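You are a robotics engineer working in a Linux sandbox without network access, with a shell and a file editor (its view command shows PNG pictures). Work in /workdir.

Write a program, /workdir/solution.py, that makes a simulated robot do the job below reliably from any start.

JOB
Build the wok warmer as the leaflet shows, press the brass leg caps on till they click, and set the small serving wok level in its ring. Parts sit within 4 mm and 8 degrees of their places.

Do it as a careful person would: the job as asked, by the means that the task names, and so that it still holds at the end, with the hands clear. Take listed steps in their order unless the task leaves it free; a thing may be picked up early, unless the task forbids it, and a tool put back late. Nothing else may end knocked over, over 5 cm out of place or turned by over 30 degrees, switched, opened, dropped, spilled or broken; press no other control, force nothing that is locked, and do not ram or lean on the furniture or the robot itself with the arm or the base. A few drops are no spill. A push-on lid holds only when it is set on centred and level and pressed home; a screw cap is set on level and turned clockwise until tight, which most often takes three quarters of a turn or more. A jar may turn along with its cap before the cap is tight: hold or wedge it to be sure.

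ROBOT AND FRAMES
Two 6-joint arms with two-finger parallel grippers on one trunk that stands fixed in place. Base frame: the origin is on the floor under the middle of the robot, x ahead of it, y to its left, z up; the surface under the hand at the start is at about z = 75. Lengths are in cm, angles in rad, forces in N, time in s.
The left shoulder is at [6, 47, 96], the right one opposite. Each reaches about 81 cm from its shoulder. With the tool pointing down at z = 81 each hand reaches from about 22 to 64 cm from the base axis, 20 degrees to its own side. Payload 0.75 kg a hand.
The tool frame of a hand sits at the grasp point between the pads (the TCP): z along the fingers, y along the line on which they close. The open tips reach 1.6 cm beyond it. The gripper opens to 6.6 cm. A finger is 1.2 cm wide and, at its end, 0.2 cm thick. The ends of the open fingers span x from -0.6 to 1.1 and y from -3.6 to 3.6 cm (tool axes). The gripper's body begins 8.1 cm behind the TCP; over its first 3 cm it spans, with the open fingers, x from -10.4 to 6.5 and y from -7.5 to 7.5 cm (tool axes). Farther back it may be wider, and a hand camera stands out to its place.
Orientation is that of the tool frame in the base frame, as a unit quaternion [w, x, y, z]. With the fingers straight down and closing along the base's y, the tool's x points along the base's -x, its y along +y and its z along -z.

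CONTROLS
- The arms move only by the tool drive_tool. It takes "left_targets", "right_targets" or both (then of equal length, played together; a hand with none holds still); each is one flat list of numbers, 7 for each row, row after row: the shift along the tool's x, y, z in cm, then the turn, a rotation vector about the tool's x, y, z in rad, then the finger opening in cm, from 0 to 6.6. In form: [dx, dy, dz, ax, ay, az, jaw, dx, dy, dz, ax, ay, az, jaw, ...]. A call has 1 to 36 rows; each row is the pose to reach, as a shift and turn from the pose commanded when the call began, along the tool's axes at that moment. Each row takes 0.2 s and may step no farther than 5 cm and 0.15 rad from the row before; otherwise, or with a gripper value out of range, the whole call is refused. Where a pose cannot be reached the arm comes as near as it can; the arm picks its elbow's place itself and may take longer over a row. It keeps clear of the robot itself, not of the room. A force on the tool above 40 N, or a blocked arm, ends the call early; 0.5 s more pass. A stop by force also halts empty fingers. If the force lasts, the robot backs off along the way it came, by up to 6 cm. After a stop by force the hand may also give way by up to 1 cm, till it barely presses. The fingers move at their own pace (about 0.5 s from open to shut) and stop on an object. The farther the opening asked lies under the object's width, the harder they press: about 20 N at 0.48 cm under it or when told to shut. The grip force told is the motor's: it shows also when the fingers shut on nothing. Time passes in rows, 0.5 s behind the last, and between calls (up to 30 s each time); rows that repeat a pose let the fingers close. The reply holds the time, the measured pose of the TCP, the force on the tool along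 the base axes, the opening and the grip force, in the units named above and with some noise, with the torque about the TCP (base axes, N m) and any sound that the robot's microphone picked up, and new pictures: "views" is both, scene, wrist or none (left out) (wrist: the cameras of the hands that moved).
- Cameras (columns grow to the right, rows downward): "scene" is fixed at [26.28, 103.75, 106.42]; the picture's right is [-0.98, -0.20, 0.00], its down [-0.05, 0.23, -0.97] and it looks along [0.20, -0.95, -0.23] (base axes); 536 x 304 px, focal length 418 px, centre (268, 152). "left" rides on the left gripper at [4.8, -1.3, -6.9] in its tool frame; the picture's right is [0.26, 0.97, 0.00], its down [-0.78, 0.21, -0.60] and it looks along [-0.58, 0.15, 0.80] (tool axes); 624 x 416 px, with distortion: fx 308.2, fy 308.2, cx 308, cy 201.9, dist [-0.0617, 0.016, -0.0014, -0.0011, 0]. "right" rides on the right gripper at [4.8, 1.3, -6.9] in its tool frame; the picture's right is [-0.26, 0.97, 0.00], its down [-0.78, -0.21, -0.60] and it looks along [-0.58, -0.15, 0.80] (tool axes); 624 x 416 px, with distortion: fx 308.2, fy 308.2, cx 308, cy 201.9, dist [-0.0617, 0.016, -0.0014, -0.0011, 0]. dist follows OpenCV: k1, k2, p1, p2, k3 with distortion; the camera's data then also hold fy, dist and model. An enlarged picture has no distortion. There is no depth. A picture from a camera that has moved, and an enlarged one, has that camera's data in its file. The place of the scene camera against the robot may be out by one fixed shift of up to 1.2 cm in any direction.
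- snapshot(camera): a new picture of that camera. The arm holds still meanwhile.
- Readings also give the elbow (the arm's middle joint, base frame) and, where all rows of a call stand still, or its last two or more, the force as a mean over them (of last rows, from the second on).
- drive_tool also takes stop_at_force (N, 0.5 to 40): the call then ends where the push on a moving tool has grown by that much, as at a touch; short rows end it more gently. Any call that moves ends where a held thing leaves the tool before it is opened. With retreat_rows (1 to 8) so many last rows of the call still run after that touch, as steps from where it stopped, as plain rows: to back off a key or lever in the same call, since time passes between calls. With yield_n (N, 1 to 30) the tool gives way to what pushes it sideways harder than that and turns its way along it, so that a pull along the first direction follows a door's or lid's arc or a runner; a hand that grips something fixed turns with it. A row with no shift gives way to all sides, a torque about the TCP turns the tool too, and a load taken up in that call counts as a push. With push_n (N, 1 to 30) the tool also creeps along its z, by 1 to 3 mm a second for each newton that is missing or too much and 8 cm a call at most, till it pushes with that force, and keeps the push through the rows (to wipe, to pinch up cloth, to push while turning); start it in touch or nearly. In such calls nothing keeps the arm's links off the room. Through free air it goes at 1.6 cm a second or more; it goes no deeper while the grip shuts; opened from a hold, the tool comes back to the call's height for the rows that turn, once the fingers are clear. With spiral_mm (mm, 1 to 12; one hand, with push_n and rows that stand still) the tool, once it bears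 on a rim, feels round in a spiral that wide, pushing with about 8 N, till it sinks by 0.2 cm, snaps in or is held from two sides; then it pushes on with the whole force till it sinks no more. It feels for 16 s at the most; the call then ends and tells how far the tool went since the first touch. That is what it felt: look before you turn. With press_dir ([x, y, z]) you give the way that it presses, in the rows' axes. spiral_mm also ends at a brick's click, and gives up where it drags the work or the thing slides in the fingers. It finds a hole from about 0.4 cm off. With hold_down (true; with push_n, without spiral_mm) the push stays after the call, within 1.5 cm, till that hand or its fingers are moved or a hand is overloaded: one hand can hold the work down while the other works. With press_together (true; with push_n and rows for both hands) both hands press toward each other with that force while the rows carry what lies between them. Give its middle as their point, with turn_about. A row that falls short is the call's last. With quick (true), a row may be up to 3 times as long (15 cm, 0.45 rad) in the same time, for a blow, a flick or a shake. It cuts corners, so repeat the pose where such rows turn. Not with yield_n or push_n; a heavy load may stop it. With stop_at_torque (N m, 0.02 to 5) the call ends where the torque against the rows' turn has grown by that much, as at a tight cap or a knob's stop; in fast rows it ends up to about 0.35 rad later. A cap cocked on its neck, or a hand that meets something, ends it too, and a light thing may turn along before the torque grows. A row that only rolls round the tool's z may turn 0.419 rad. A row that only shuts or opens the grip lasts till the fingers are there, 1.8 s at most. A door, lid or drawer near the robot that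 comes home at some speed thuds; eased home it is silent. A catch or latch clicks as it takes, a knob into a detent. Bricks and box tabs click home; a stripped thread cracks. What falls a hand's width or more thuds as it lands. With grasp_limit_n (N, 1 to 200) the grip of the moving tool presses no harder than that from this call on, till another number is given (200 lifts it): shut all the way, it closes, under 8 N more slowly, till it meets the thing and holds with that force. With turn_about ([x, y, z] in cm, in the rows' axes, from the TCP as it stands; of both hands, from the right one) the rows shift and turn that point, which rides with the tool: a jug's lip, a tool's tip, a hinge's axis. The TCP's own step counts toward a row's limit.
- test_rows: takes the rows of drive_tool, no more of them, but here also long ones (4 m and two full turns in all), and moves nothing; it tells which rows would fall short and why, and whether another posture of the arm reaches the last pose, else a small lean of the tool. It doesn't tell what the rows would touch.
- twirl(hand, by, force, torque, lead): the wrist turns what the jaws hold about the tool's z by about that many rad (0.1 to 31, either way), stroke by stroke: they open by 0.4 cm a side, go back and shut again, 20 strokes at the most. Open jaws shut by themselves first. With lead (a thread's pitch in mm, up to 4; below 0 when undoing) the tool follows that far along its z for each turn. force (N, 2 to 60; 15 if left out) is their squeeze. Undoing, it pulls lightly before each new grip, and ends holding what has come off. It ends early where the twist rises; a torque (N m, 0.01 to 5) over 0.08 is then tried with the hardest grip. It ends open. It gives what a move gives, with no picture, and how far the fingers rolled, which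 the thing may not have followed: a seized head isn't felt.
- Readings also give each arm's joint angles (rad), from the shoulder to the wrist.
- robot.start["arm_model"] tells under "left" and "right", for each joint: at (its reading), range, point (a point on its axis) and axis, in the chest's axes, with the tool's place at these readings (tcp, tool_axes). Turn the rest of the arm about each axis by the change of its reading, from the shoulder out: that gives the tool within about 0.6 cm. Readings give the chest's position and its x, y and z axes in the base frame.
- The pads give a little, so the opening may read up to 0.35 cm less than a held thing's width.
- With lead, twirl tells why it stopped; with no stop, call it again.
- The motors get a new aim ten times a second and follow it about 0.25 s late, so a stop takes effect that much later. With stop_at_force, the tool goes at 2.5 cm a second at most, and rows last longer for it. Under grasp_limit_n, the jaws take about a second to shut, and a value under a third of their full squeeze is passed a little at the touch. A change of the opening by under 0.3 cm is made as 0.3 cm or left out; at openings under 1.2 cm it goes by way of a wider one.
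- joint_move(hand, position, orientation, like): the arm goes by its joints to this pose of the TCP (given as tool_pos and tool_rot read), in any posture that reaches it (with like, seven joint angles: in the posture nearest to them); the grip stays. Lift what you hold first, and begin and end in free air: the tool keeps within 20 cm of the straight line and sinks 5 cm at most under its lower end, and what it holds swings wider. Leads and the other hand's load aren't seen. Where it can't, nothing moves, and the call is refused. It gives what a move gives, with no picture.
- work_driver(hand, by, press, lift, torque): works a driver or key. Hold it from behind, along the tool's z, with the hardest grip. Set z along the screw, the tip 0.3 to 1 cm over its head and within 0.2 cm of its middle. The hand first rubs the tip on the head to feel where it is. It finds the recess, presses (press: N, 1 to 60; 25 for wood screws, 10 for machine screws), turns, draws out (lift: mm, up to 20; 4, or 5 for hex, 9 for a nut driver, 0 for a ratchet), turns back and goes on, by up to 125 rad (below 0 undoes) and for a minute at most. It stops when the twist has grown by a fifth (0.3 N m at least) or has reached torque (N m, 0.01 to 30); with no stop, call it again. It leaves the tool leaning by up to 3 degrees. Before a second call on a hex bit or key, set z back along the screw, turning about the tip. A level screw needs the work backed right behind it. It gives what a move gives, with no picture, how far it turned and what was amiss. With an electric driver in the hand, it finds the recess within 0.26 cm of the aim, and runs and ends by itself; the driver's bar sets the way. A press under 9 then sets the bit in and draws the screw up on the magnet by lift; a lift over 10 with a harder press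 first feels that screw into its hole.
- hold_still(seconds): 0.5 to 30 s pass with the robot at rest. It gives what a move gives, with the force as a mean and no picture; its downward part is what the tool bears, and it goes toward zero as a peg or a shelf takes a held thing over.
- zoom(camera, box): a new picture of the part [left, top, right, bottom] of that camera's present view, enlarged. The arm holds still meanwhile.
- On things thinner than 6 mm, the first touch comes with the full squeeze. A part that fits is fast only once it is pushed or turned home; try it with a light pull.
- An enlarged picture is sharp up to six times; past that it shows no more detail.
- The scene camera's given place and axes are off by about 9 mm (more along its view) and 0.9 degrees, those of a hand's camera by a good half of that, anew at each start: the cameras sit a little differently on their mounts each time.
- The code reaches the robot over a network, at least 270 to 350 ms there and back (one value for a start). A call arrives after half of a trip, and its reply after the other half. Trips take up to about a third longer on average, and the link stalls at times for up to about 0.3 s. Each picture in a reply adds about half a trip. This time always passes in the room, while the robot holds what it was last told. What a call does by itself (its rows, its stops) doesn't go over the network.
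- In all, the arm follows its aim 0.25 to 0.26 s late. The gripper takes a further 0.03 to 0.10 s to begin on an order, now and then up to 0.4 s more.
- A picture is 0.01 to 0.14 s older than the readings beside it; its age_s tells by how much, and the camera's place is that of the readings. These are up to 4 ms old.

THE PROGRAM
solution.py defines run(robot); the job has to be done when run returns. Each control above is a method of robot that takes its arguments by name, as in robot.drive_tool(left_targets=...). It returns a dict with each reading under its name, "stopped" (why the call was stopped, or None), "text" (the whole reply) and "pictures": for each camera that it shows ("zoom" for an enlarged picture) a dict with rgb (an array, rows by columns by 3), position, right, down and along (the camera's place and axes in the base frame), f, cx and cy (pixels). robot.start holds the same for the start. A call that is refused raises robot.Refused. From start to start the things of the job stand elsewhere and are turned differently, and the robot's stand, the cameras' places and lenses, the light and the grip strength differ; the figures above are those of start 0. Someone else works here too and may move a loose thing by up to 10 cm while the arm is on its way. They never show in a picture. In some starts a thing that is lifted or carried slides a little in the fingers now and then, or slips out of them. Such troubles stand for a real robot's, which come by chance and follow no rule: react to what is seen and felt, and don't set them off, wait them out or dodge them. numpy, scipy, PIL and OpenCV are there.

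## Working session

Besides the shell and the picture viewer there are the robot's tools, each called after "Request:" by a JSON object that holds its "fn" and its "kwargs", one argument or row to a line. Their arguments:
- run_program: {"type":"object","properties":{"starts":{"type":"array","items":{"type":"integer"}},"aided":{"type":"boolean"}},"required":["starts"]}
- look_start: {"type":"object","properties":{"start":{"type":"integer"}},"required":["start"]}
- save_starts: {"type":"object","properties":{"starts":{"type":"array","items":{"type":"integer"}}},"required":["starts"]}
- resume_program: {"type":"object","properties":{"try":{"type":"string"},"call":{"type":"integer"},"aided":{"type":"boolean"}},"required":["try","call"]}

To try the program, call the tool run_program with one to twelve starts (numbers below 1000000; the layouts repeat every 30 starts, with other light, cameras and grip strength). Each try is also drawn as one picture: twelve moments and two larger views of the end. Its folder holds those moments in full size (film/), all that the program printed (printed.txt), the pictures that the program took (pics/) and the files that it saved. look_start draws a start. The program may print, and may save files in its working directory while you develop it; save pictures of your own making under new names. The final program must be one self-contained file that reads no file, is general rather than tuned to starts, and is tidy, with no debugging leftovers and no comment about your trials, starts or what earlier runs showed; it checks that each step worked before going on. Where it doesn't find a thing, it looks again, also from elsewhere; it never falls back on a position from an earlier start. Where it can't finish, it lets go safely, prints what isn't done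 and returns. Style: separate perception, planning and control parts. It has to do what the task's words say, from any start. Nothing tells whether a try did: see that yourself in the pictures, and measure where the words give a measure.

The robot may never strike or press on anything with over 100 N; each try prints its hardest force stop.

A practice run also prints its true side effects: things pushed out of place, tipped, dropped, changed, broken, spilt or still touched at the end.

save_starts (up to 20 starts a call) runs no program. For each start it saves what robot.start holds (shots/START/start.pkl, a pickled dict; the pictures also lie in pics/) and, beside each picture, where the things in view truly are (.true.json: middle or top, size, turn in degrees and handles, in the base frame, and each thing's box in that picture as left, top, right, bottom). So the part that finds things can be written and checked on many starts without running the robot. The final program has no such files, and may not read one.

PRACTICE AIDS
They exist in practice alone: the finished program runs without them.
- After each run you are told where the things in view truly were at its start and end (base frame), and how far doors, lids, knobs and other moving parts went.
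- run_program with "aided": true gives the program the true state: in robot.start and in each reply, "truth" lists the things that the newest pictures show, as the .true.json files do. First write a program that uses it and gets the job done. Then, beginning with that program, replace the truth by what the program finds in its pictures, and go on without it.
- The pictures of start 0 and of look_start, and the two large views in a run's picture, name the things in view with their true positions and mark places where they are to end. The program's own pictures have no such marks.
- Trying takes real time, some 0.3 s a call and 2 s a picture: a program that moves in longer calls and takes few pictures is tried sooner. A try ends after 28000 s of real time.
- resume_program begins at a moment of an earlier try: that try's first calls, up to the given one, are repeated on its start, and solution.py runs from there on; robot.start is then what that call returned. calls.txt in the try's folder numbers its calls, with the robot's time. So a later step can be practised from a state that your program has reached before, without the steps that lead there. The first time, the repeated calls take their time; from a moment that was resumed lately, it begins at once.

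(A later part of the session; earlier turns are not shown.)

```bash
cd /workdir/src; cat 50_vision.py 52_search.py 55_calibration.py
```

```text
# ----------------------------------------------------------------------------
# Vision: pictures, and fitting a shape's edges to them
# ----------------------------------------------------------------------------

class View:
    """A picture with the true pose of its camera and the solids of the hands that may be in the way."""

    def __init__(self, picture, camera, fingers, other_hand, margin):
        self.rgb = picture["rgb"]
        self.size = np.array(self.rgb.shape[1::-1])
        self.focal = picture["f"]
        self.centre = np.array([picture["cx"], picture["cy"]]) - 0.5
        self.distortion = np.array(picture.get("dist", np.zeros(5)), float)
        self.camera, self.fingers, self.other_hand, self.margin = camera, fingers, other_hand, margin
        self.play = np.zeros((6, 0))  # twists about the eye by which all in this picture may be off
        self.blurs = {}

    def correct(self, change):
        self.camera, self.fingers = change @ self.camera, moved(change, self.fingers)

    def play_of(self, shape, T):
        """Twists by which a shape at T may seem off in this view alone; a wrong size shifts it along the line of sight."""
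        deeper = (0.005 + 0.035 / shape.size) * (apply(T, shape.middle) - self.eye)
        return np.c_[transfer(self.eye, T[:3, 3]) @ self.play, np.r_[deeper, 0, 0, 0]]

    @property
    def hands(self):
        return self.fingers + self.other_hand

    @property
    def eye(self):
        return self.camera[:3, 3]

    def colours(self, blur=0.8):
        """Logarithms of red, green and blue."""
        if blur not in self.blurs:
            self.blurs[blur] = np.log(cv2.GaussianBlur(self.rgb.astype(np.float32), (0, 0), blur) + 20)
        return self.blurs[blur]

    def project(self, points):
        """Pixels of points; those beside or behind the camera land far outside the picture."""
        local = (points - self.eye) @ self.camera[:3, :3]
        depth = np.maximum(local[..., 2], 1e-3)
        x, y = np.clip(local[..., 0] / depth, -1.6, 1.6), np.clip(local[..., 1] / depth, -1.6, 1.6)
        k1, k2, p1, p2, _ = self.distortion
        rr = x * x + y * y
        radial = 1 + rr * (k1 + rr * k2)
        return self.centre + self.focal * np.stack([x * radial + 2 * p1 * x * y + p2 * (rr + 2 * x * x),
                                                    y * radial + p1 * (rr + 2 * y * y) + 2 * p2 * x * y], -1)

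    def rays(self, pixels):
        normalised = (np.asarray(pixels, float).reshape(-1, 1, 2) - self.centre) / self.focal
        xy = cv2.undistortPoints(normalised, np.eye(3), self.distortion)[:, 0]
        return unit(np.c_[xy, np.ones(len(xy))] @ self.camera[:3, :3].T)

    def on_level(self, pixels, height):
        rays = self.rays(pixels)
        return self.eye + rays * ((height - self.eye[2]) / np.minimum(rays[:, 2], -0.02))[:, None]

    def shows(self, points, solids=()):
        pixels = self.project(points)
        seen = ((pixels > 3) & (pixels < self.size - 4)).all(1)
        seen[seen] = ~hidden(self.hands, self.eye, points[seen], self.margin)
        seen[seen] = ~hidden(solids, self.eye, points[seen])
        return seen

    @cached_property
    def free_cells(self):
        """For cells of 4 x 4 pixels, with a border round them, whether no hand covers them."""
        width, height = self.size // 4
        far = self.eye + 45 * self.rays(grid(np.arange(height), np.arange(width))[:, ::-1] * 4 + 1.5)
        covered = hidden(self.hands, self.eye, far, self.margin).reshape(height, width).astype(np.uint8)
        return np.pad(cv2.dilate(covered, np.ones((3, 3))) == 0, 1)

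    def is_free(self, pixels):
        cells = np.clip(pixels / 4 + 1, 0, self.size // 4 + 1).astype(int)
        return self.free_cells[cells[..., 1], cells[..., 0]]


def sample(image, pixels):
    """Values of an image at a two-dimensional array of pixels."""
    return cv2.remap(image, pixels.astype(np.float32), None, cv2.INTER_LINEAR, borderMode=cv2.BORDER_REPLICATE)


class Outline:
    """The edge points of a shape at pose T that a view shows, and how they run in its picture."""

    def __init__(self, shape, T, view, solids=(), cropped=True):
        rows = moved_edges(T, shape.outline(apply(inverse(T), view.eye)))
        self.offered = len(rows)
        if cropped:
            rows = rows[view.shows(rows[:, :3], solids)]
        self.points, tangents, outward, self.tints = np.split(rows, 4, 1)
        self.pixels = view.project(self.points)
        slopes = np.stack([view.project(self.points + 0.01 * axis) - self.pixels for axis in np.eye(3)], -1) / 0.01
        self.along = unit(np.einsum("nij,nj->ni", slopes, tangents))
        self.across = self.along[:, ::-1] * (1, -1)
        self.across *= np.where(np.einsum("ni,nij,nj->n", self.across, slopes, outward) < 0, -1, 1)[:, None]
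        self.gradient = np.einsum("ni,nij->nj", self.across, slopes)


def contrast_of(change, tints):
    """How strongly changes of colour (points, samples, 3) speak for edges with these inner tints."""
    plain = np.hypot(change.mean(-1), 2 * change.std(-1))
    return np.where(tints.any(1)[:, None], np.einsum("nsc,nc->ns", change, tints), plain)


class Matches(Outline):
    """For each visible edge point of a shape, the strongest edges of a view that lie across from it."""

    STEPS = np.arange(-20, 21)
    KEPT, FAINT = 4, 0.012

    def __init__(self, shape, T, twists, spread, view, solids):
        super().__init__(shape, T, view, solids)
        self.by_twist = np.hstack([self.gradient, np.cross(self.points - T[:3, 3], self.gradient)])
        self.jacobian = self.by_twist @ twists
        self.doubt = spread * np.linalg.norm(self.jacobian, axis=1)
        self.tolerance = np.maximum(0.7, 0.02 * np.linalg.norm(self.gradient, axis=1))
        self.offsets = self.strengths = np.zeros((0, self.KEPT))
        if len(self.points):
            self.search(view)

    def search(self, view):
        step = np.clip((2.5 * self.doubt + 2 * self.tolerance) / 19, 0.5, 4.0)
        blur = 0.8 * 2 ** int(np.log2(max(np.median(step) / 0.7, 1)))
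        lines = self.pixels[:, None] + (step[:, None] * self.STEPS)[..., None] * self.across[:, None]
        colours = np.mean([sample(view.colours(blur), lines + k * blur * self.along[:, None]) for k in (-3, -1.5, 0, 1.5, 3)], 0)
        contrast = contrast_of((colours[:, :-2] - colours[:, 2:]) * (blur / 1.6 / step)[:, None, None], self.tints)
        steepness = contrast * np.exp(1.2 * colours[:, 1:-1].mean(-1))  # in logarithms an edge would lean to its dark side
        before, middle, after = steepness[:, :-2], steepness[:, 1:-1], steepness[:, 2:]
        peaks = np.where((middle > before) & (middle >= after), np.maximum(contrast[:, 1:-1], 0), 0)
        exact = self.STEPS[2:-2] + 0.5 * (before - after) / np.minimum(before - 2 * middle + after, -1e-9)
        nearness = np.exp(-0.5 * (step[:, None] * self.STEPS[2:-2] / (2 * self.doubt + 3 * self.tolerance)[:, None]) ** 2)
        best = np.argsort(-peaks * nearness, 1)[:, :self.KEPT]
        peaks = np.take_along_axis(peaks, best, 1)
        self.offsets = np.take_along_axis(np.clip(exact, -20, 20), best, 1) * step[:, None]
        self.strengths = peaks ** 2 / (peaks ** 2 + self.FAINT ** 2) * (0.7 + 0.3 * peaks / (peaks.max(1, keepdims=True) + 1e-9))


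@dataclass
class Fit:
    pose: np.ndarray
    support: float  # share of the visible edges that the pictures bear out
    seen: float  # share of the edges that the best view shows
    information: np.ndarray  # about a twist of the pose
    count: int = 1  # of the visible edge points


def best_of(fits):
    return max(fits, key=lambda fit: fit.support + 0.2 * np.log(fit.count))


def fit_shape(shape, views, guess, twists, solids=()):
    """The pose near `guess` at which the shape's edges meet those of the views.

    The columns of `twists` are the ways in which the guess may be off by one standard deviation;
    `solids` may hide the shape.
    """
    random = np.random.default_rng(0)
    ways = [np.hstack([twists] + [other.play_of(shape, guess) * (other is view) for other in views if other.play.size])
            for view in views]
    count = ways[0].shape[1]
    state = np.zeros(count)
    for spread, tries in ((1.0, 40), (0.3, 16), (0.06, 4)):
        poses = [twisted(guess, way @ state) for way in ways]
        matches = [Matches(shape, T, transfer(guess[:3, 3], T[:3, 3]) @ way, spread, view, solids)
                   for T, way, view in zip(poses, ways, views)]
        J, doubt, tolerance, offsets, strengths, by_twist = (
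            np.concatenate([getattr(m, name) for m in matches])
            for name in ("jacobian", "doubt", "tolerance", "offsets", "strengths", "by_twist"))
        if len(J) < 12:
            return Fit(guess, 0.0, 0.0, np.zeros((6, 6)))
        products = (J[:, :, None] * J[:, None]).reshape(len(J), -1)
        steps = random.normal(size=(tries, count)) * spread * (np.arange(tries) > 0)[:, None]
        for softness in (0.45, 0.35, 0.25, 0.17, 0.1, 0.05, 0.02, 0, 0, 0):
            width = np.hypot(softness * doubt, tolerance)
            closeness = strengths * np.exp(-0.5 * ((offsets - (steps @ J.T)[..., None]) / width[:, None]) ** 2)
            weights = 0.3 * closeness / (closeness.sum(-1, keepdims=True) + 0.3) / width[:, None] ** 2
            normal = (weights.sum(-1) @ products).reshape(-1, count, count) + np.eye(count)
            steps = np.linalg.solve(normal, ((weights * offsets).sum(-1) @ J - state)[..., None])[..., 0]
        support = closeness.max(-1)
        best = np.argmax(0.3 * support.sum(1) - 0.5 * ((state + steps) ** 2).sum(1))
        state = state + steps[best]
    return Fit(twisted(guess, twists @ state[:twists.shape[1]]), support[best].mean(), max(len(m.pixels) / m.offered for m in matches),
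               by_twist.T @ (weights[best].sum(-1)[:, None] * by_twist), len(J))
# ----------------------------------------------------------------------------
# Perception: sweeping a shape over the table to find where it may lie
# ----------------------------------------------------------------------------

def sweep(shape, resting, views, places, cell):
    """How well the views bear out the shape, lying as `resting` on each of the places; from 0 to about 1."""
    total, weight = np.zeros(len(places)), np.full(len(places), 0.6)
    tiles = np.unique(places[:, :2] // 10, axis=0, return_inverse=True)[1].ravel()
    for view in views:
        blur = max(1.3, 5 * cell)
        slopes = [cv2.Sobel(view.colours(blur), -1, *order, scale=-blur / 8) for order in ((1, 0), (0, 1))]
        centres = view.project(places + apply(resting, shape.middle))
        in_view = (np.abs(centres - view.size / 2) < view.size / 2 + 6 * shape.size).all(1)
        for tile in np.unique(tiles[in_view]):
            here = np.flatnonzero(tiles == tile)
            middle = places[here].mean(0)
            outline = Outline(shape, pose(middle) @ resting, view, cropped=False)
            some = slice(None, None, outline.offered // 36 + 1)
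            pixels = view.project(outline.points[some, None] + (places[here] - middle))
            rightward, downward = (sample(slope, pixels) for slope in slopes)
            across, along = (contrast_of(rightward * way[some, None, :1] + downward * way[some, None, 1:], outline.tints[some])
                             for way in (outline.across, outline.along))
            clear = (across - np.abs(along)) / (np.abs(across) + np.abs(along) + shape.faint)
            shown = view.is_free(pixels)
            nearness = 25 / max(np.linalg.norm(middle - view.eye), 20)
            total[here] += nearness * (clear * shown).mean(0)
            weight[here] += nearness * shown.mean(0)
    return total / weight


def peaks(places, scores, apart, count):
    """Indices of the best places that lie at least this far apart."""
    found, scores = [], scores.copy()
    while len(found) < count and scores.max() > 0:
        found.append(scores.argmax())
        scores[np.linalg.norm(places - places[found[-1]], axis=1) < apart] = 0
    return found
# ----------------------------------------------------------------------------
# Perception: finding the base, and calibrating both arms on it
# ----------------------------------------------------------------------------

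TABLE = 75.0


class Map:
    """A level patch of the work area as a picture from above."""

    def __init__(self, x_range, y_range, cell):
        self.cell = cell
        xs, ys = np.arange(*x_range, cell), np.arange(*y_range, cell)
        self.xy = grid(xs, ys).reshape(len(xs), len(ys), 2)

    def points(self, height):
        return np.dstack([self.xy, np.full(self.xy.shape[:2], height)])

    def read(self, view, height):
        """The view's colours at this height, and where the view shows them."""
        pixels = view.project(self.points(height))
        return sample(view.colours(), pixels), view.is_free(pixels)

    def annulus(self, inner, outer):
        reach = np.arange(-int(outer / self.cell), int(outer / self.cell) + 1) * self.cell
        radii = np.hypot(reach[:, None], reach)
        return ((radii >= inner) & (radii <= outer)).astype(np.float32)

    def mean(self, values, valid, kernel):
        """Means of the valid values under a kernel, and the share of it that they fill."""
        total, count = (cv2.filter2D(a.astype(np.float32), -1, kernel, borderType=cv2.BORDER_CONSTANT)
                        for a in (values * valid, valid))
        return total / np.maximum(count, 0.5), count / kernel.sum()

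    def peaks(self, score, apart, count, least):
        score, found = score.copy(), []
        while len(found) < count and score.max() > least:
            found.append(self.xy.reshape(-1, 2)[score.argmax()])
            score[np.linalg.norm(self.xy - found[-1], axis=-1) < apart] = -np.inf
        return found


def on_table(x, y, yaw=0.0, height=0.0):
    return shift(x, y, TABLE + height) @ turn_z(yaw)


def levelled(T):
    return on_table(*T[:2, 3], yaw_of(T))


def quarter_near(T, other):
    """The quarter turn of T that is turned most like the other pose."""
    return max(T @ turns_about_z(4), key=lambda turned: turned[:3, 0] @ other[:3, 0])


def relief(view, T, solids):
    """For each side of the base at T, how uneven the picture is where a slot would be; NaN where that is hidden."""
    across = grid(np.linspace(-3.2, 3.2, 16), np.linspace(-0.7, 0.7, 5), (Base.SLOT_TOP,))
    found = np.full(4, np.nan)
    for k, points in enumerate(apply(T @ Base.SIDES, across)):
        shown = view.shows(points, solids).reshape(-1, 5).all(1)
        brightness = sample(view.colours(), view.project(points).reshape(-1, 5, 2)).mean(-1)
        if shown.sum() > 3:
            found[k] = np.median(np.abs(np.diff(brightness[shown], 2)).max(1))
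    return found


def find_base(view, assembly, yaw, tilt=0.05):
    """Fits of the base, turned near to `yaw`, to the dark discs in a view whose camera may be turned wrong by `tilt`."""
    area = Map((15, 80), (-35, 50), 0.4)
    colours, valid = area.read(view, TABLE + 1)
    brightness = colours.mean(-1)
    disc, filled = area.mean(brightness, valid, area.annulus(0, 8.5))
    around, _ = area.mean(brightness, valid, area.annulus(11, 13))
    fits = []
    for x, y in area.peaks((around - disc) * (filled > 0.6), 10, 3, 0.2):
        T = on_table(x, y)
        T = fit_shape(RIM, [view], T, freedom(0.5, 0) + freedom((0, 0, 25 * tilt), (tilt, tilt, 0))).pose
        doubt = freedom((0.2, 0.2, 0.3), (tilt / 2, tilt / 2, 0.1))
        fits.append(best_of([fit_shape(assembly, [view], T @ turn_z(yaw + a), doubt) for a in np.arange(-3, 4) * np.pi / 14]))
    return fits


class Calibration:
    """Fits the errors of both arms to all that their cameras have seen of the base.

    The unknowns are 18 errors for each arm and x, y and yaw of each place that the base has had.
    """

    UNMODELLED = np.array([0.03, 0.03, 0.03, 0.0015, 0.0015, 0.0015])

    def __init__(self, chains):
        self.chains = list(chains)
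        self.state = np.zeros(36)
        self.prior = np.tile(1 / Kinematics.ERROR_SPREAD, 2)
        self.covariance = np.diag(self.prior ** -2.0)
        self.sightings = []

    def base_pose(self, index=None):
        index = len(self.state) - 3 if index is None else index
        return on_table(*self.state[index:index + 3])

    def new_place(self, T):
        self.state = np.r_[self.state, T[:2, 3], yaw_of(T)]
        self.prior = np.r_[self.prior, np.zeros(3)]
        self.covariance = np.pad(self.covariance, (0, 3))

    def jacobian(self, chain, q, index):
        J = np.zeros((6, len(self.state)))
        first = 18 * self.chains.index(chain)
        J[:, first:first + 18] = chain.error_jacobian(q, self.base_pose(index)[:3, 3])
        J[[0, 1, 5], index + np.arange(3)] = -1
        return J

    def doubt(self, chain, q):
        """Twists by which the base may seem to be off in a picture taken at these joint readings."""
        J = self.jacobian(chain, q, len(self.state) - 3)
        return np.linalg.cholesky(J @ self.covariance @ J.T + np.diag(9 * self.UNMODELLED ** 2))

    def add(self, chain, q, fit):
        """Takes in a sighting. One that the errors can't explain means that the base has moved."""
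        if any(sighting[0] is chain for sighting in self.sightings):
            seen = quarter_near(fit.pose, self.base_pose())
            surprise = np.linalg.norm(np.linalg.solve(self.doubt(chain, q), difference(seen, self.base_pose())))
        else:
            surprise = np.inf
        if surprise > 6:
            seen = fit.pose
            self.new_place(seen)
        spread = np.linalg.inv(fit.information + 1e-3 * np.eye(6)) + np.diag(self.UNMODELLED ** 2)
        whitening = np.linalg.inv(np.linalg.cholesky(spread))
        self.sightings.append((chain, q, inverse(chain.camera(q)) @ seen, whitening, len(self.state) - 3))
        self.solve()
        return surprise

    def solve(self):
        for round_ in range(5):
            rows, misses = [np.diag(self.prior)], [self.prior * self.state]
            for chain, q, seen, whitening, index in self.sightings:
                miss = whitening @ difference(chain.camera(q) @ seen, self.base_pose(index))
                weight = (1 + (round_ > 1) * (miss @ miss) / 16) ** -0.5
                rows.append(weight * whitening @ self.jacobian(chain, q, index))
                misses.append(weight * miss)
            A = np.vstack(rows)
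            self.covariance = np.linalg.inv(A.T @ A)
            self.state = self.state - self.covariance @ A.T @ np.concatenate(misses)
            for k, chain in enumerate(self.chains):
                chain.set_errors(self.state[18 * k:18 * k + 18])
```

```bash
cd /workdir/src; cat 60_control.py 70_world.py
```

```text
# ----------------------------------------------------------------------------
# Control: moving soft, rubbing joints to where they are wanted
# ----------------------------------------------------------------------------

class Trouble(Exception):
    """A step did not go as planned and has to be looked at afresh."""


class Arm:
    """One arm. `aim` is what the motors are told; friction leaves each joint a `BAND` behind it."""

    BAND = np.array([3.0, 13.0, 7.5, 3.0, 3.5, 3.0]) * 1e-3
    STIFFNESS = np.array([43.0, 265.0, 227.0, 10.4, 37.0, 10.4]) * 100  # N cm per rad

    def __init__(self, rig, side):
        self.rig, self.side = rig, side
        self.chain = Kinematics(side, rig.robot.start)
        self.first_picture = rig.robot.start["pictures"][side]
        self.read(rig.robot.start)
        self.aim, self.way = self.q.copy(), np.zeros(6)
        self.jaw = Hand.WIDEST

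    def read(self, reply):
        self.q = self.chain.joints_of_reply(reply)
        self.opening = reply[self.side + "_width"]
        self.force = np.array(reply.get(self.side + "_mean force", reply[self.side + "_wrist_force"]))

    @property
    def pose(self):
        return self.chain.tool(self.q)

    def rows_needed(self, a, b):
        step = difference(self.chain.forward(b), self.chain.forward(a))
        return max(np.linalg.norm(step[:3]) / 4.2, np.linalg.norm(step[3:]) / 0.115, np.abs(b - a).max() / 0.16)

    def send(self, aims, rests=1, **options):
        """Plays joint aims as rows of drive_tool; tells why it ended early, or None."""
        rows, last = [], self.aim
        for aim in aims:
            count = max(int(np.ceil(self.rows_needed(last, aim))), 1)
            rows += [last + (aim - last) * (k + 1) / count for k in range(count)]
            last = aim
        rows += [last] * rests
        while rows:
            origin, targets = inverse(self.chain.forward(self.aim)), []
            for aim in rows[:36]:
                step = origin @ self.chain.forward(aim)
                if np.linalg.norm(rotation_vector(step)) > 2.0:
                    break
                targets.append([*step[:3, 3], *rotation_vector(step), self.jaw])
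            reply = self.rig.call("drive_tool", **{self.side + "_targets": np.ravel(targets).tolist()}, **options)
            self.aim, rows = rows[len(targets) - 1], rows[len(targets):]
            if reply["stopped"] or "out of reach" in reply["text"]:
                self.aim, self.way = self.q.copy(), np.zeros(6)
                return reply["stopped"] or "out of reach"
        return None

    def follow(self, path, pace=1.0, rests=1, free=True, **options):
        """Takes the joints through `path`, leading each by its friction.

        `pace` is the share of the top speed, for all or for each point. After a `free` move, what is left
        between aim and joint is taken as the motors' own error, and the next move starts from it.
        """
        start, last, aim, aims = self.q, self.q, self.aim, []
        for q, speed in zip(path, np.broadcast_to(pace, len(path))):
            moving = np.abs(q - last) > 0.0008
            self.way = np.where(moving, np.sign(q - last), self.way)
            count = max(int(np.ceil(self.rows_needed(last, q) / speed)), 1)
            aims += [np.where(moving, last + (q - last) * (k + 1) / count + self.way * self.BAND, aim) for k in range(count)]
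            last, aim = np.where(moving, q, last), aims[-1]
        stopped = self.send(aims, rests, **options)
        if free and not stopped:
            slid = (np.abs(self.q - start) > 0.002) & (last != start)
            self.aim = np.where(slid, self.q + self.way * self.BAND, np.clip(self.aim, self.q - self.BAND, self.q + self.BAND))
        return stopped

    def move(self, path, pace=1.0, rests=1, **options):
        """Follows a path through free air."""
        stopped = self.follow(path, pace, rests, **options)
        miss = np.linalg.norm(self.pose[:3, 3] - self.chain.tool(path[-1])[:3, 3])
        if stopped or miss > 2.0:
            raise Trouble(f"the {self.side} arm did not arrive ({stopped or 'held back'})")

    def joints_near(self, T, point, lever):
        """Joints that bring a point of the hand to its place at pose T, turning no big joint back by a hair.

        A wrong turn of the hand counts as much as the shift that it makes at the end of `lever`.
        """
        here = apply(self.pose, point)
        weights = np.repeat([1, lever], 3) / 0.02
        error = weights * np.r_[apply(T, point) - here, difference(T, self.pose)[3:]]
        J = weights[:, None] * self.chain.jacobian(self.q + self.chain.offsets, here)
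        usable = np.ones(6, bool)
        for _ in range(3):
            step = np.linalg.lstsq(np.vstack([J * usable, np.eye(6) / 0.1]), np.r_[error, np.zeros(6)], rcond=None)[0]
            usable[:3] &= ~((step * self.way < 0) & (np.abs(step) < (0.003, 0.012, 0.012, 0, 0, 0)))[:3]
        return self.q + step * usable

    def creep(self, T, point, lever=3.3, free=True):
        """A short and exact move, too slow to set the arm swinging."""
        q = self.joints_near(T, point, lever)
        self.follow([q], pace=min(0.12, self.rows_needed(self.q, q) / 3.5 + 1e-6), rests=0, free=free)

    def settle(self, T, point, lever=3.3, within=0.09, blocked=np.inf):
        """Creeps until a point of the hand is at its place, unless it stays `blocked` far off; tells how far off it is."""
        for _ in range(3):
            self.creep(T, point, lever)
            miss = np.linalg.norm(apply(self.pose, point) - apply(T, point))
            if not within < miss < blocked:
                break
        return miss

    def slide(self, T, pace=0.3):
        """A straight move."""
        poses = straight(self.pose, T)
        if self.chain.slack(poses).min() < -0.05:
            raise Trouble(f"the {self.side} arm can't reach so far")
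        self.move(self.chain.joints(poses), pace, rests=0)

    def strain(self, force):
        """How far the aims have to lie beyond the joints for the hand to push with this force."""
        return force @ self.chain.jacobian(self.q, self.chain.forward(self.q)[:3, 3])[:3] / self.STIFFNESS

    def push(self, T, force, rows=3):
        """Holds the hand to the pose T while it pushes with a force."""
        aim = self.chain.joints(T) + self.strain(force)
        self.way = np.sign(aim - self.q)
        return self.send(np.linspace(self.aim, aim + self.way * self.BAND, rows + 1)[1:])

    def relax(self):
        """Stops pushing: no aim is left farther from its joint than friction holds."""
        eased = np.clip(self.aim, self.q - self.BAND, self.q + self.BAND)
        if np.abs(eased - self.aim).max() > 0.001:
            self.send(np.linspace(self.aim, eased, 5)[1:])

    def grip(self, opening):
        self.jaw = float(np.clip(opening, 0, Hand.WIDEST))
        self.send([self.aim])


class Rig:
    """The robot: both arms and their cameras."""

    def __init__(self, robot):
        self.robot = robot
        self.left, self.right = Arm(self, "left"), Arm(self, "right")
        self.arms = (self.left, self.right)
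        self.reply, self.clicks = robot.start, 0

    def other(self, arm):
        return self.right if arm is self.left else self.left

    def call(self, name, **arguments):
        self.reply = getattr(self.robot, name)(**arguments)
        self.clicks += any(sound in str(self.reply.get("heard")) for sound in ("snap", "click"))
        if "left_tool_pos" in self.reply:
            for arm in self.arms:
                arm.read(self.reply)
        return self.reply

    def view(self, arm, picture, margin):
        other = self.other(arm)
        return View(picture, arm.chain.camera(arm.q), moved(arm.pose, Hand.fingers(arm.opening)),
                    moved(other.pose, Hand.solids(other.opening)), margin)

    def look(self, arm, margin=0.08):
        arm.send([], rests=1, views="wrist")
        return self.view(arm, self.reply["pictures"][arm.side], margin)

    def enlarge(self, arm, points, border):
        """A picture of just that part of the arm's view in which these points lie, with a border (cm) round them."""
        whole = self.view(arm, arm.first_picture, 0.0)
        pixels = np.clip(whole.project(points), 0, whole.size)
        half = np.ptp(pixels, axis=0) / 2 + whole.focal * border / np.linalg.norm(points.mean(0) - whole.eye)
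        half = np.clip((half / whole.size).max(), 1 / 12, 1 / 2) * whole.size
        centre = np.clip((pixels.min(0) + pixels.max(0)) / 2, half, whole.size - half)
        picture = self.call("zoom", camera=arm.side, box=np.r_[centre - half, centre + half].astype(int).tolist())["pictures"]["zoom"]
        view = self.view(arm, picture, 0.08)
        swing = inverse(arm.chain.forward(arm.q) @ arm.chain.given_mount) @ given_camera_pose(picture)
        view.camera = view.camera @ pose(rotation=swing[:3, :3])
        return view
# ----------------------------------------------------------------------------
# Planning: what is where, and paths that keep clear of it
# ----------------------------------------------------------------------------

@dataclass(eq=False)
class Thing:
    shape: Shape
    pose: np.ndarray
    mounted: bool = False
    studied: bool = False  # whether a close look has shown which way up it lies
    lost: bool = False  # whether it has turned out not to be at its pose

    @property
    def centre(self):
        return apply(self.pose, self.shape.middle)

    @property
    def cloud(self):
        return apply(self.pose, self.shape.cloud)

    @property
    def solids(self):
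        return moved(self.pose, self.shape.solids)


@dataclass
class Place:
    """Where a part may be set down, in the frame of the base if that is given. It first meets its counterpart `mouth` above that."""

    local: np.ndarray
    mouth: float = 0.0
    base: Thing = None

    @property
    def pose(self):
        return self.base.pose @ self.local if self.base else self.local


@dataclass
class Hold:
    """A thing in a hand."""

    arm: Arm
    thing: Thing
    grips: "Grips"
    in_hand: np.ndarray  # the thing's pose in the tool's frame
    origin: Place
    deliveries: int = 0  # how often the hand has set out with it

    def follow(self):
        self.thing.pose = self.arm.pose @ self.in_hand


class World:
    """The things found so far. Until the table has been surveyed, all below `unknown_top` counts as taken."""

    def __init__(self):
        self.things, self.boards = [], []
        self.base = self.hold = None
        self.clutter = np.zeros((0, 3))
        self.unknown_top = TABLE + 12.0
        self.front, self.back, self.right, self.left = 22.0, 74.0, -65.0, 65.0

    def all_of(self, shape):
        return [thing for thing in self.things if thing.shape is shape]

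    def loose(self, shape):
        return [thing for thing in self.all_of(shape) if not thing.mounted]

    def is_loaded(self, arm):
        return self.hold is not None and self.hold.arm is arm

    def forget_parts(self):
        self.things, self.boards, self.unknown_top = [self.base], [], TABLE + 12.0

    def contains(self, points):
        return ((points[:, :2] > (self.front - 1, self.right)) & (points[:, :2] < (self.back, self.left))).all(1)

    def place_base(self, T):
        """Moves the base, and all that is mounted on it."""
        if self.base is None:
            self.base = Thing(BASE, T, mounted=True)
            self.things.append(self.base)
        back, self.base.lost = np.linalg.inv(self.base.pose), False
        for thing in self.things:
            if thing.mounted:
                thing.pose = T @ back @ thing.pose

    def assembly(self):
        if self.base is None:
            return BASE
        return Assembly([(inverse(self.base.pose) @ thing.pose, thing.shape) for thing in self.things if thing.mounted], (BASE, LEG, RING))

    def fit_base(self, view, guess, twists):
        loose = [solid for thing in self.things if not thing.mounted for solid in thing.solids]
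        return fit_shape(self.assembly(), [view], guess, twists, loose)

    def floor(self, points, margin=0.0):
        heights = np.full(points.shape[:-1], TABLE)
        for board in self.boards:
            local = apply(inverse(board.pose), points)
            heights[(np.abs(local[..., :2]) < board.shape.half + margin).all(-1)] = TABLE + Board.THICKNESS
        if self.base:
            on_base = np.linalg.norm(points[..., :2] - self.base.pose[:2, 3], axis=-1) < Base.RADIUS + margin
            heights[on_base] = TABLE + Base.FLOOR
        return heights

    def solids(self, *left_out):
        return [solid for thing in self.things + self.boards if thing not in left_out for solid in thing.solids]

    def has_room_for(self, thing):
        """Whether nothing that is known already takes up the middle of this thing."""
        blocks = [(place, solid) for place, solid in self.solids(thing) if isinstance(solid, Hull)]
        return (all(solid.distance(apply(inverse(place), thing.centre)) > -0.15 for place, solid in blocks)
                and all(np.linalg.norm(other.centre - thing.centre) > 1.2 for other in self.all_of(thing.shape) if other is not thing))

    def obstacles(self, *left_out):
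        return Obstacles(self, [self.clutter] + [thing.cloud for thing in self.things + self.boards if thing not in left_out])


class Obstacles:
    """Distances from a hand, or from what it holds, to the things of the world as they lie now."""

    FAR = 2.5

    def __init__(self, world, clouds):
        self.world = world
        self.points = np.vstack([np.zeros((1, 3))] + clouds)
        self.tree = cKDTree(self.points)
        self.top = self.points[:, 2].max()

    def over_floor(self, points):
        """From sets of points (..., n, 3) to the floor, to what leans at the back and to the robot's trunk."""
        floor = np.maximum(self.world.floor(points, 0.1), self.world.unknown_top)
        back = self.world.back + 0.25 * (points[..., 2] - TABLE) - points[..., 0]
        return np.minimum(np.minimum(points[..., 2] - floor, back), points[..., 0] - 14.0).min(-1)

    def gap(self, T, solids):
        """From solids that ride with the pose T to the nearest thing."""
        gap = self.FAR
        for place, hull in moved(T, solids):
            corners = apply(place, hull.corners)
            low, high = corners.min(0) - gap, corners.max(0) + gap
            if low[2] < self.top:
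                near = self.points[((self.points > low) & (self.points < high)).all(1)]
                gap = hull.distance(apply(inverse(place), near)).min(initial=gap)
        return gap

    def hand(self, T, opening):
        return min(self.over_floor(apply(T, Hand.corners(opening))), self.gap(T, Hand.solids(opening)))

    def load(self, points):
        near = points[points[:, 2] < self.top + self.FAR]
        gap = self.tree.query(near, distance_upper_bound=self.FAR)[0].min(initial=self.FAR)
        return min(self.over_floor(points), gap)


HAND_BALLS = np.array([(0, 0, -0.5, 4.2), (0, 4, -5, 3.6), (0, -4, -5, 3.6), (0, 5.5, -8.6, 3.2), (0, -5.5, -8.6, 3.2),
                       (4.6, 0, -8.2, 3.0), (-7, 0, -11.5, 4.6), (0, 0, -11, 4.0), (0, 0, -16, 4.5)])


def arm_balls(chain, q):
    """Balls (x, y, z, radius) that wrap an arm."""
    links = chain.links(q)
    shoulder, elbow, wrist = (links[k][:3, 3] for k in (1, 2, 3))
    return np.vstack([np.c_[apply(links[5] @ shift(z=chain.HAND), HAND_BALLS[:, :3]), HAND_BALLS[:, 3]],
                      np.c_[np.linspace(shoulder, elbow, 5), np.full(5, 6.5)],
                      np.c_[np.linspace(elbow, wrist, 6)[1:], np.full(5, 5.0)]])


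def balls_gap(a, b):
    return (np.linalg.norm(a[:, None, :3] - b[:, :3], axis=-1) - a[:, None, 3] - b[:, 3]).min()


def view_pose(chain, target, distance, facing, pitch, pixel=(310, 115)):
    """The pose of a hand whose camera has the target at this distance and pixel."""
    T = tool_pose((0, 0, 0), facing, pitch)
    ray = unit([pixel[0] - 308, pixel[1] - 202, 308])
    return pose(target - apply(T @ chain.mount, ray * distance)) @ T


class Router:
    """Paths for one arm, with its load if it has one, past the things and the other arm."""

    MARGIN = 1.2

    def __init__(self, world, arm):
        other, hold = arm.rig.other(arm), world.hold
        self.arm, self.chain, self.other, self.load = arm, arm.chain, arm_balls(other.chain, other.q), None
        if hold:
            hold.follow()
        if world.is_loaded(arm):
            self.obstacles, self.load = world.obstacles(hold.thing), apply(hold.in_hand, thinned(hold.thing.shape.cloud, 400))
        else:
            self.obstacles = world.obstacles()

    def clearance(self, q):
        T = self.chain.tool(q)
        gap = min(self.obstacles.hand(T, max(self.arm.opening, self.arm.jaw)), balls_gap(arm_balls(self.chain, q), self.other) - 1.5)
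        return gap if self.load is None else min(gap, self.obstacles.load(apply(T, self.load)))

    def allows(self, T):
        return self.chain.slack(T) > 0.02 and self.clearance(self.chain.joints(T)) > self.MARGIN

    def doorway(self, T, way, least):
        """The nearest pose, at least so far from T along `way` if the arm reaches so far, at which the hand is in the clear."""
        distances = np.r_[np.arange(0, least, 0.5), least + np.arange(9) * 1.5]
        poses = np.array([pose(distance * way) @ T for distance in distances])
        slack = self.chain.slack(poses)
        reached = np.logical_and.accumulate(slack > min(slack[0] - 0.01, 0.02)).sum()
        poses = poses[min((distances < least).sum(), reached - 1):reached]
        gaps = [min(self.clearance(q), self.MARGIN) for q in self.chain.joints(poses)]
        return poses[np.argmax(gaps)]

    def is_clear(self, a, b):
        """Whether the joints can go from a to b; close to the ends it may be as tight as they are."""
        count = int(3 * self.arm.rows_needed(a, b)) + 2
        steps = np.linspace(a, b, count + 1)
        ends = [(self.chain.tool(q)[:3, 3], self.clearance(q) - 0.15) for q in (a, b)]
        for k in sorted(range(1, count), key=lambda k: -(k & -k)):
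            position = self.chain.tool(steps[k])[:3, 3]
            needed = min(self.MARGIN, *(gap + 0.1 * np.linalg.norm(position - end) for end, gap in ends))
            if self.clearance(steps[k]) < needed:
                return False
        return True

    def above(self, q, height):
        """Joints of a pose higher by `height`, drawn toward the shoulder as far as that needs."""
        T = self.chain.tool(q)
        inward = unit((self.chain.shoulder - T[:3, 3]) * (1, 1, 0))
        for drawn in (0, 2, 4, 7, 11):
            higher = pose(height * UP + drawn * inward) @ T
            if self.chain.slack(higher) > 0.02:
                return self.chain.joints(higher)
        return q

    def route(self, goal):
        """Joint waypoints to the pose `goal`, or None."""
        a, b = self.arm.q, self.chain.joints(goal)
        for rise, fall in ((0, 0), (4, 0), (0, 4), (4, 4), (9, 4), (4, 9), (9, 9), (15, 9), (9, 15), (16, 16)):
            stops = [a] + [self.above(q, h) for q, h in ((a, rise), (b, fall)) if h] + [b]
            if all(self.is_clear(p, q) for p, q in zip(stops, stops[1:])):
                return stops[1:]
        home = self.chain.joints(rest_pose(self.chain))
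        for rise, fall in ((0, 0), (6, 6), (14, 14)):
            stops = [a, self.above(a, rise), home, self.above(b, fall), b]
            if all(self.is_clear(p, q) for p, q in zip(stops, stops[1:])):
                return stops[1:]
        return None


def rest_pose(chain):
    return tool_pose((34, -chain.sign * 36, 103), chain.sign * 0.4, 0.2)
```

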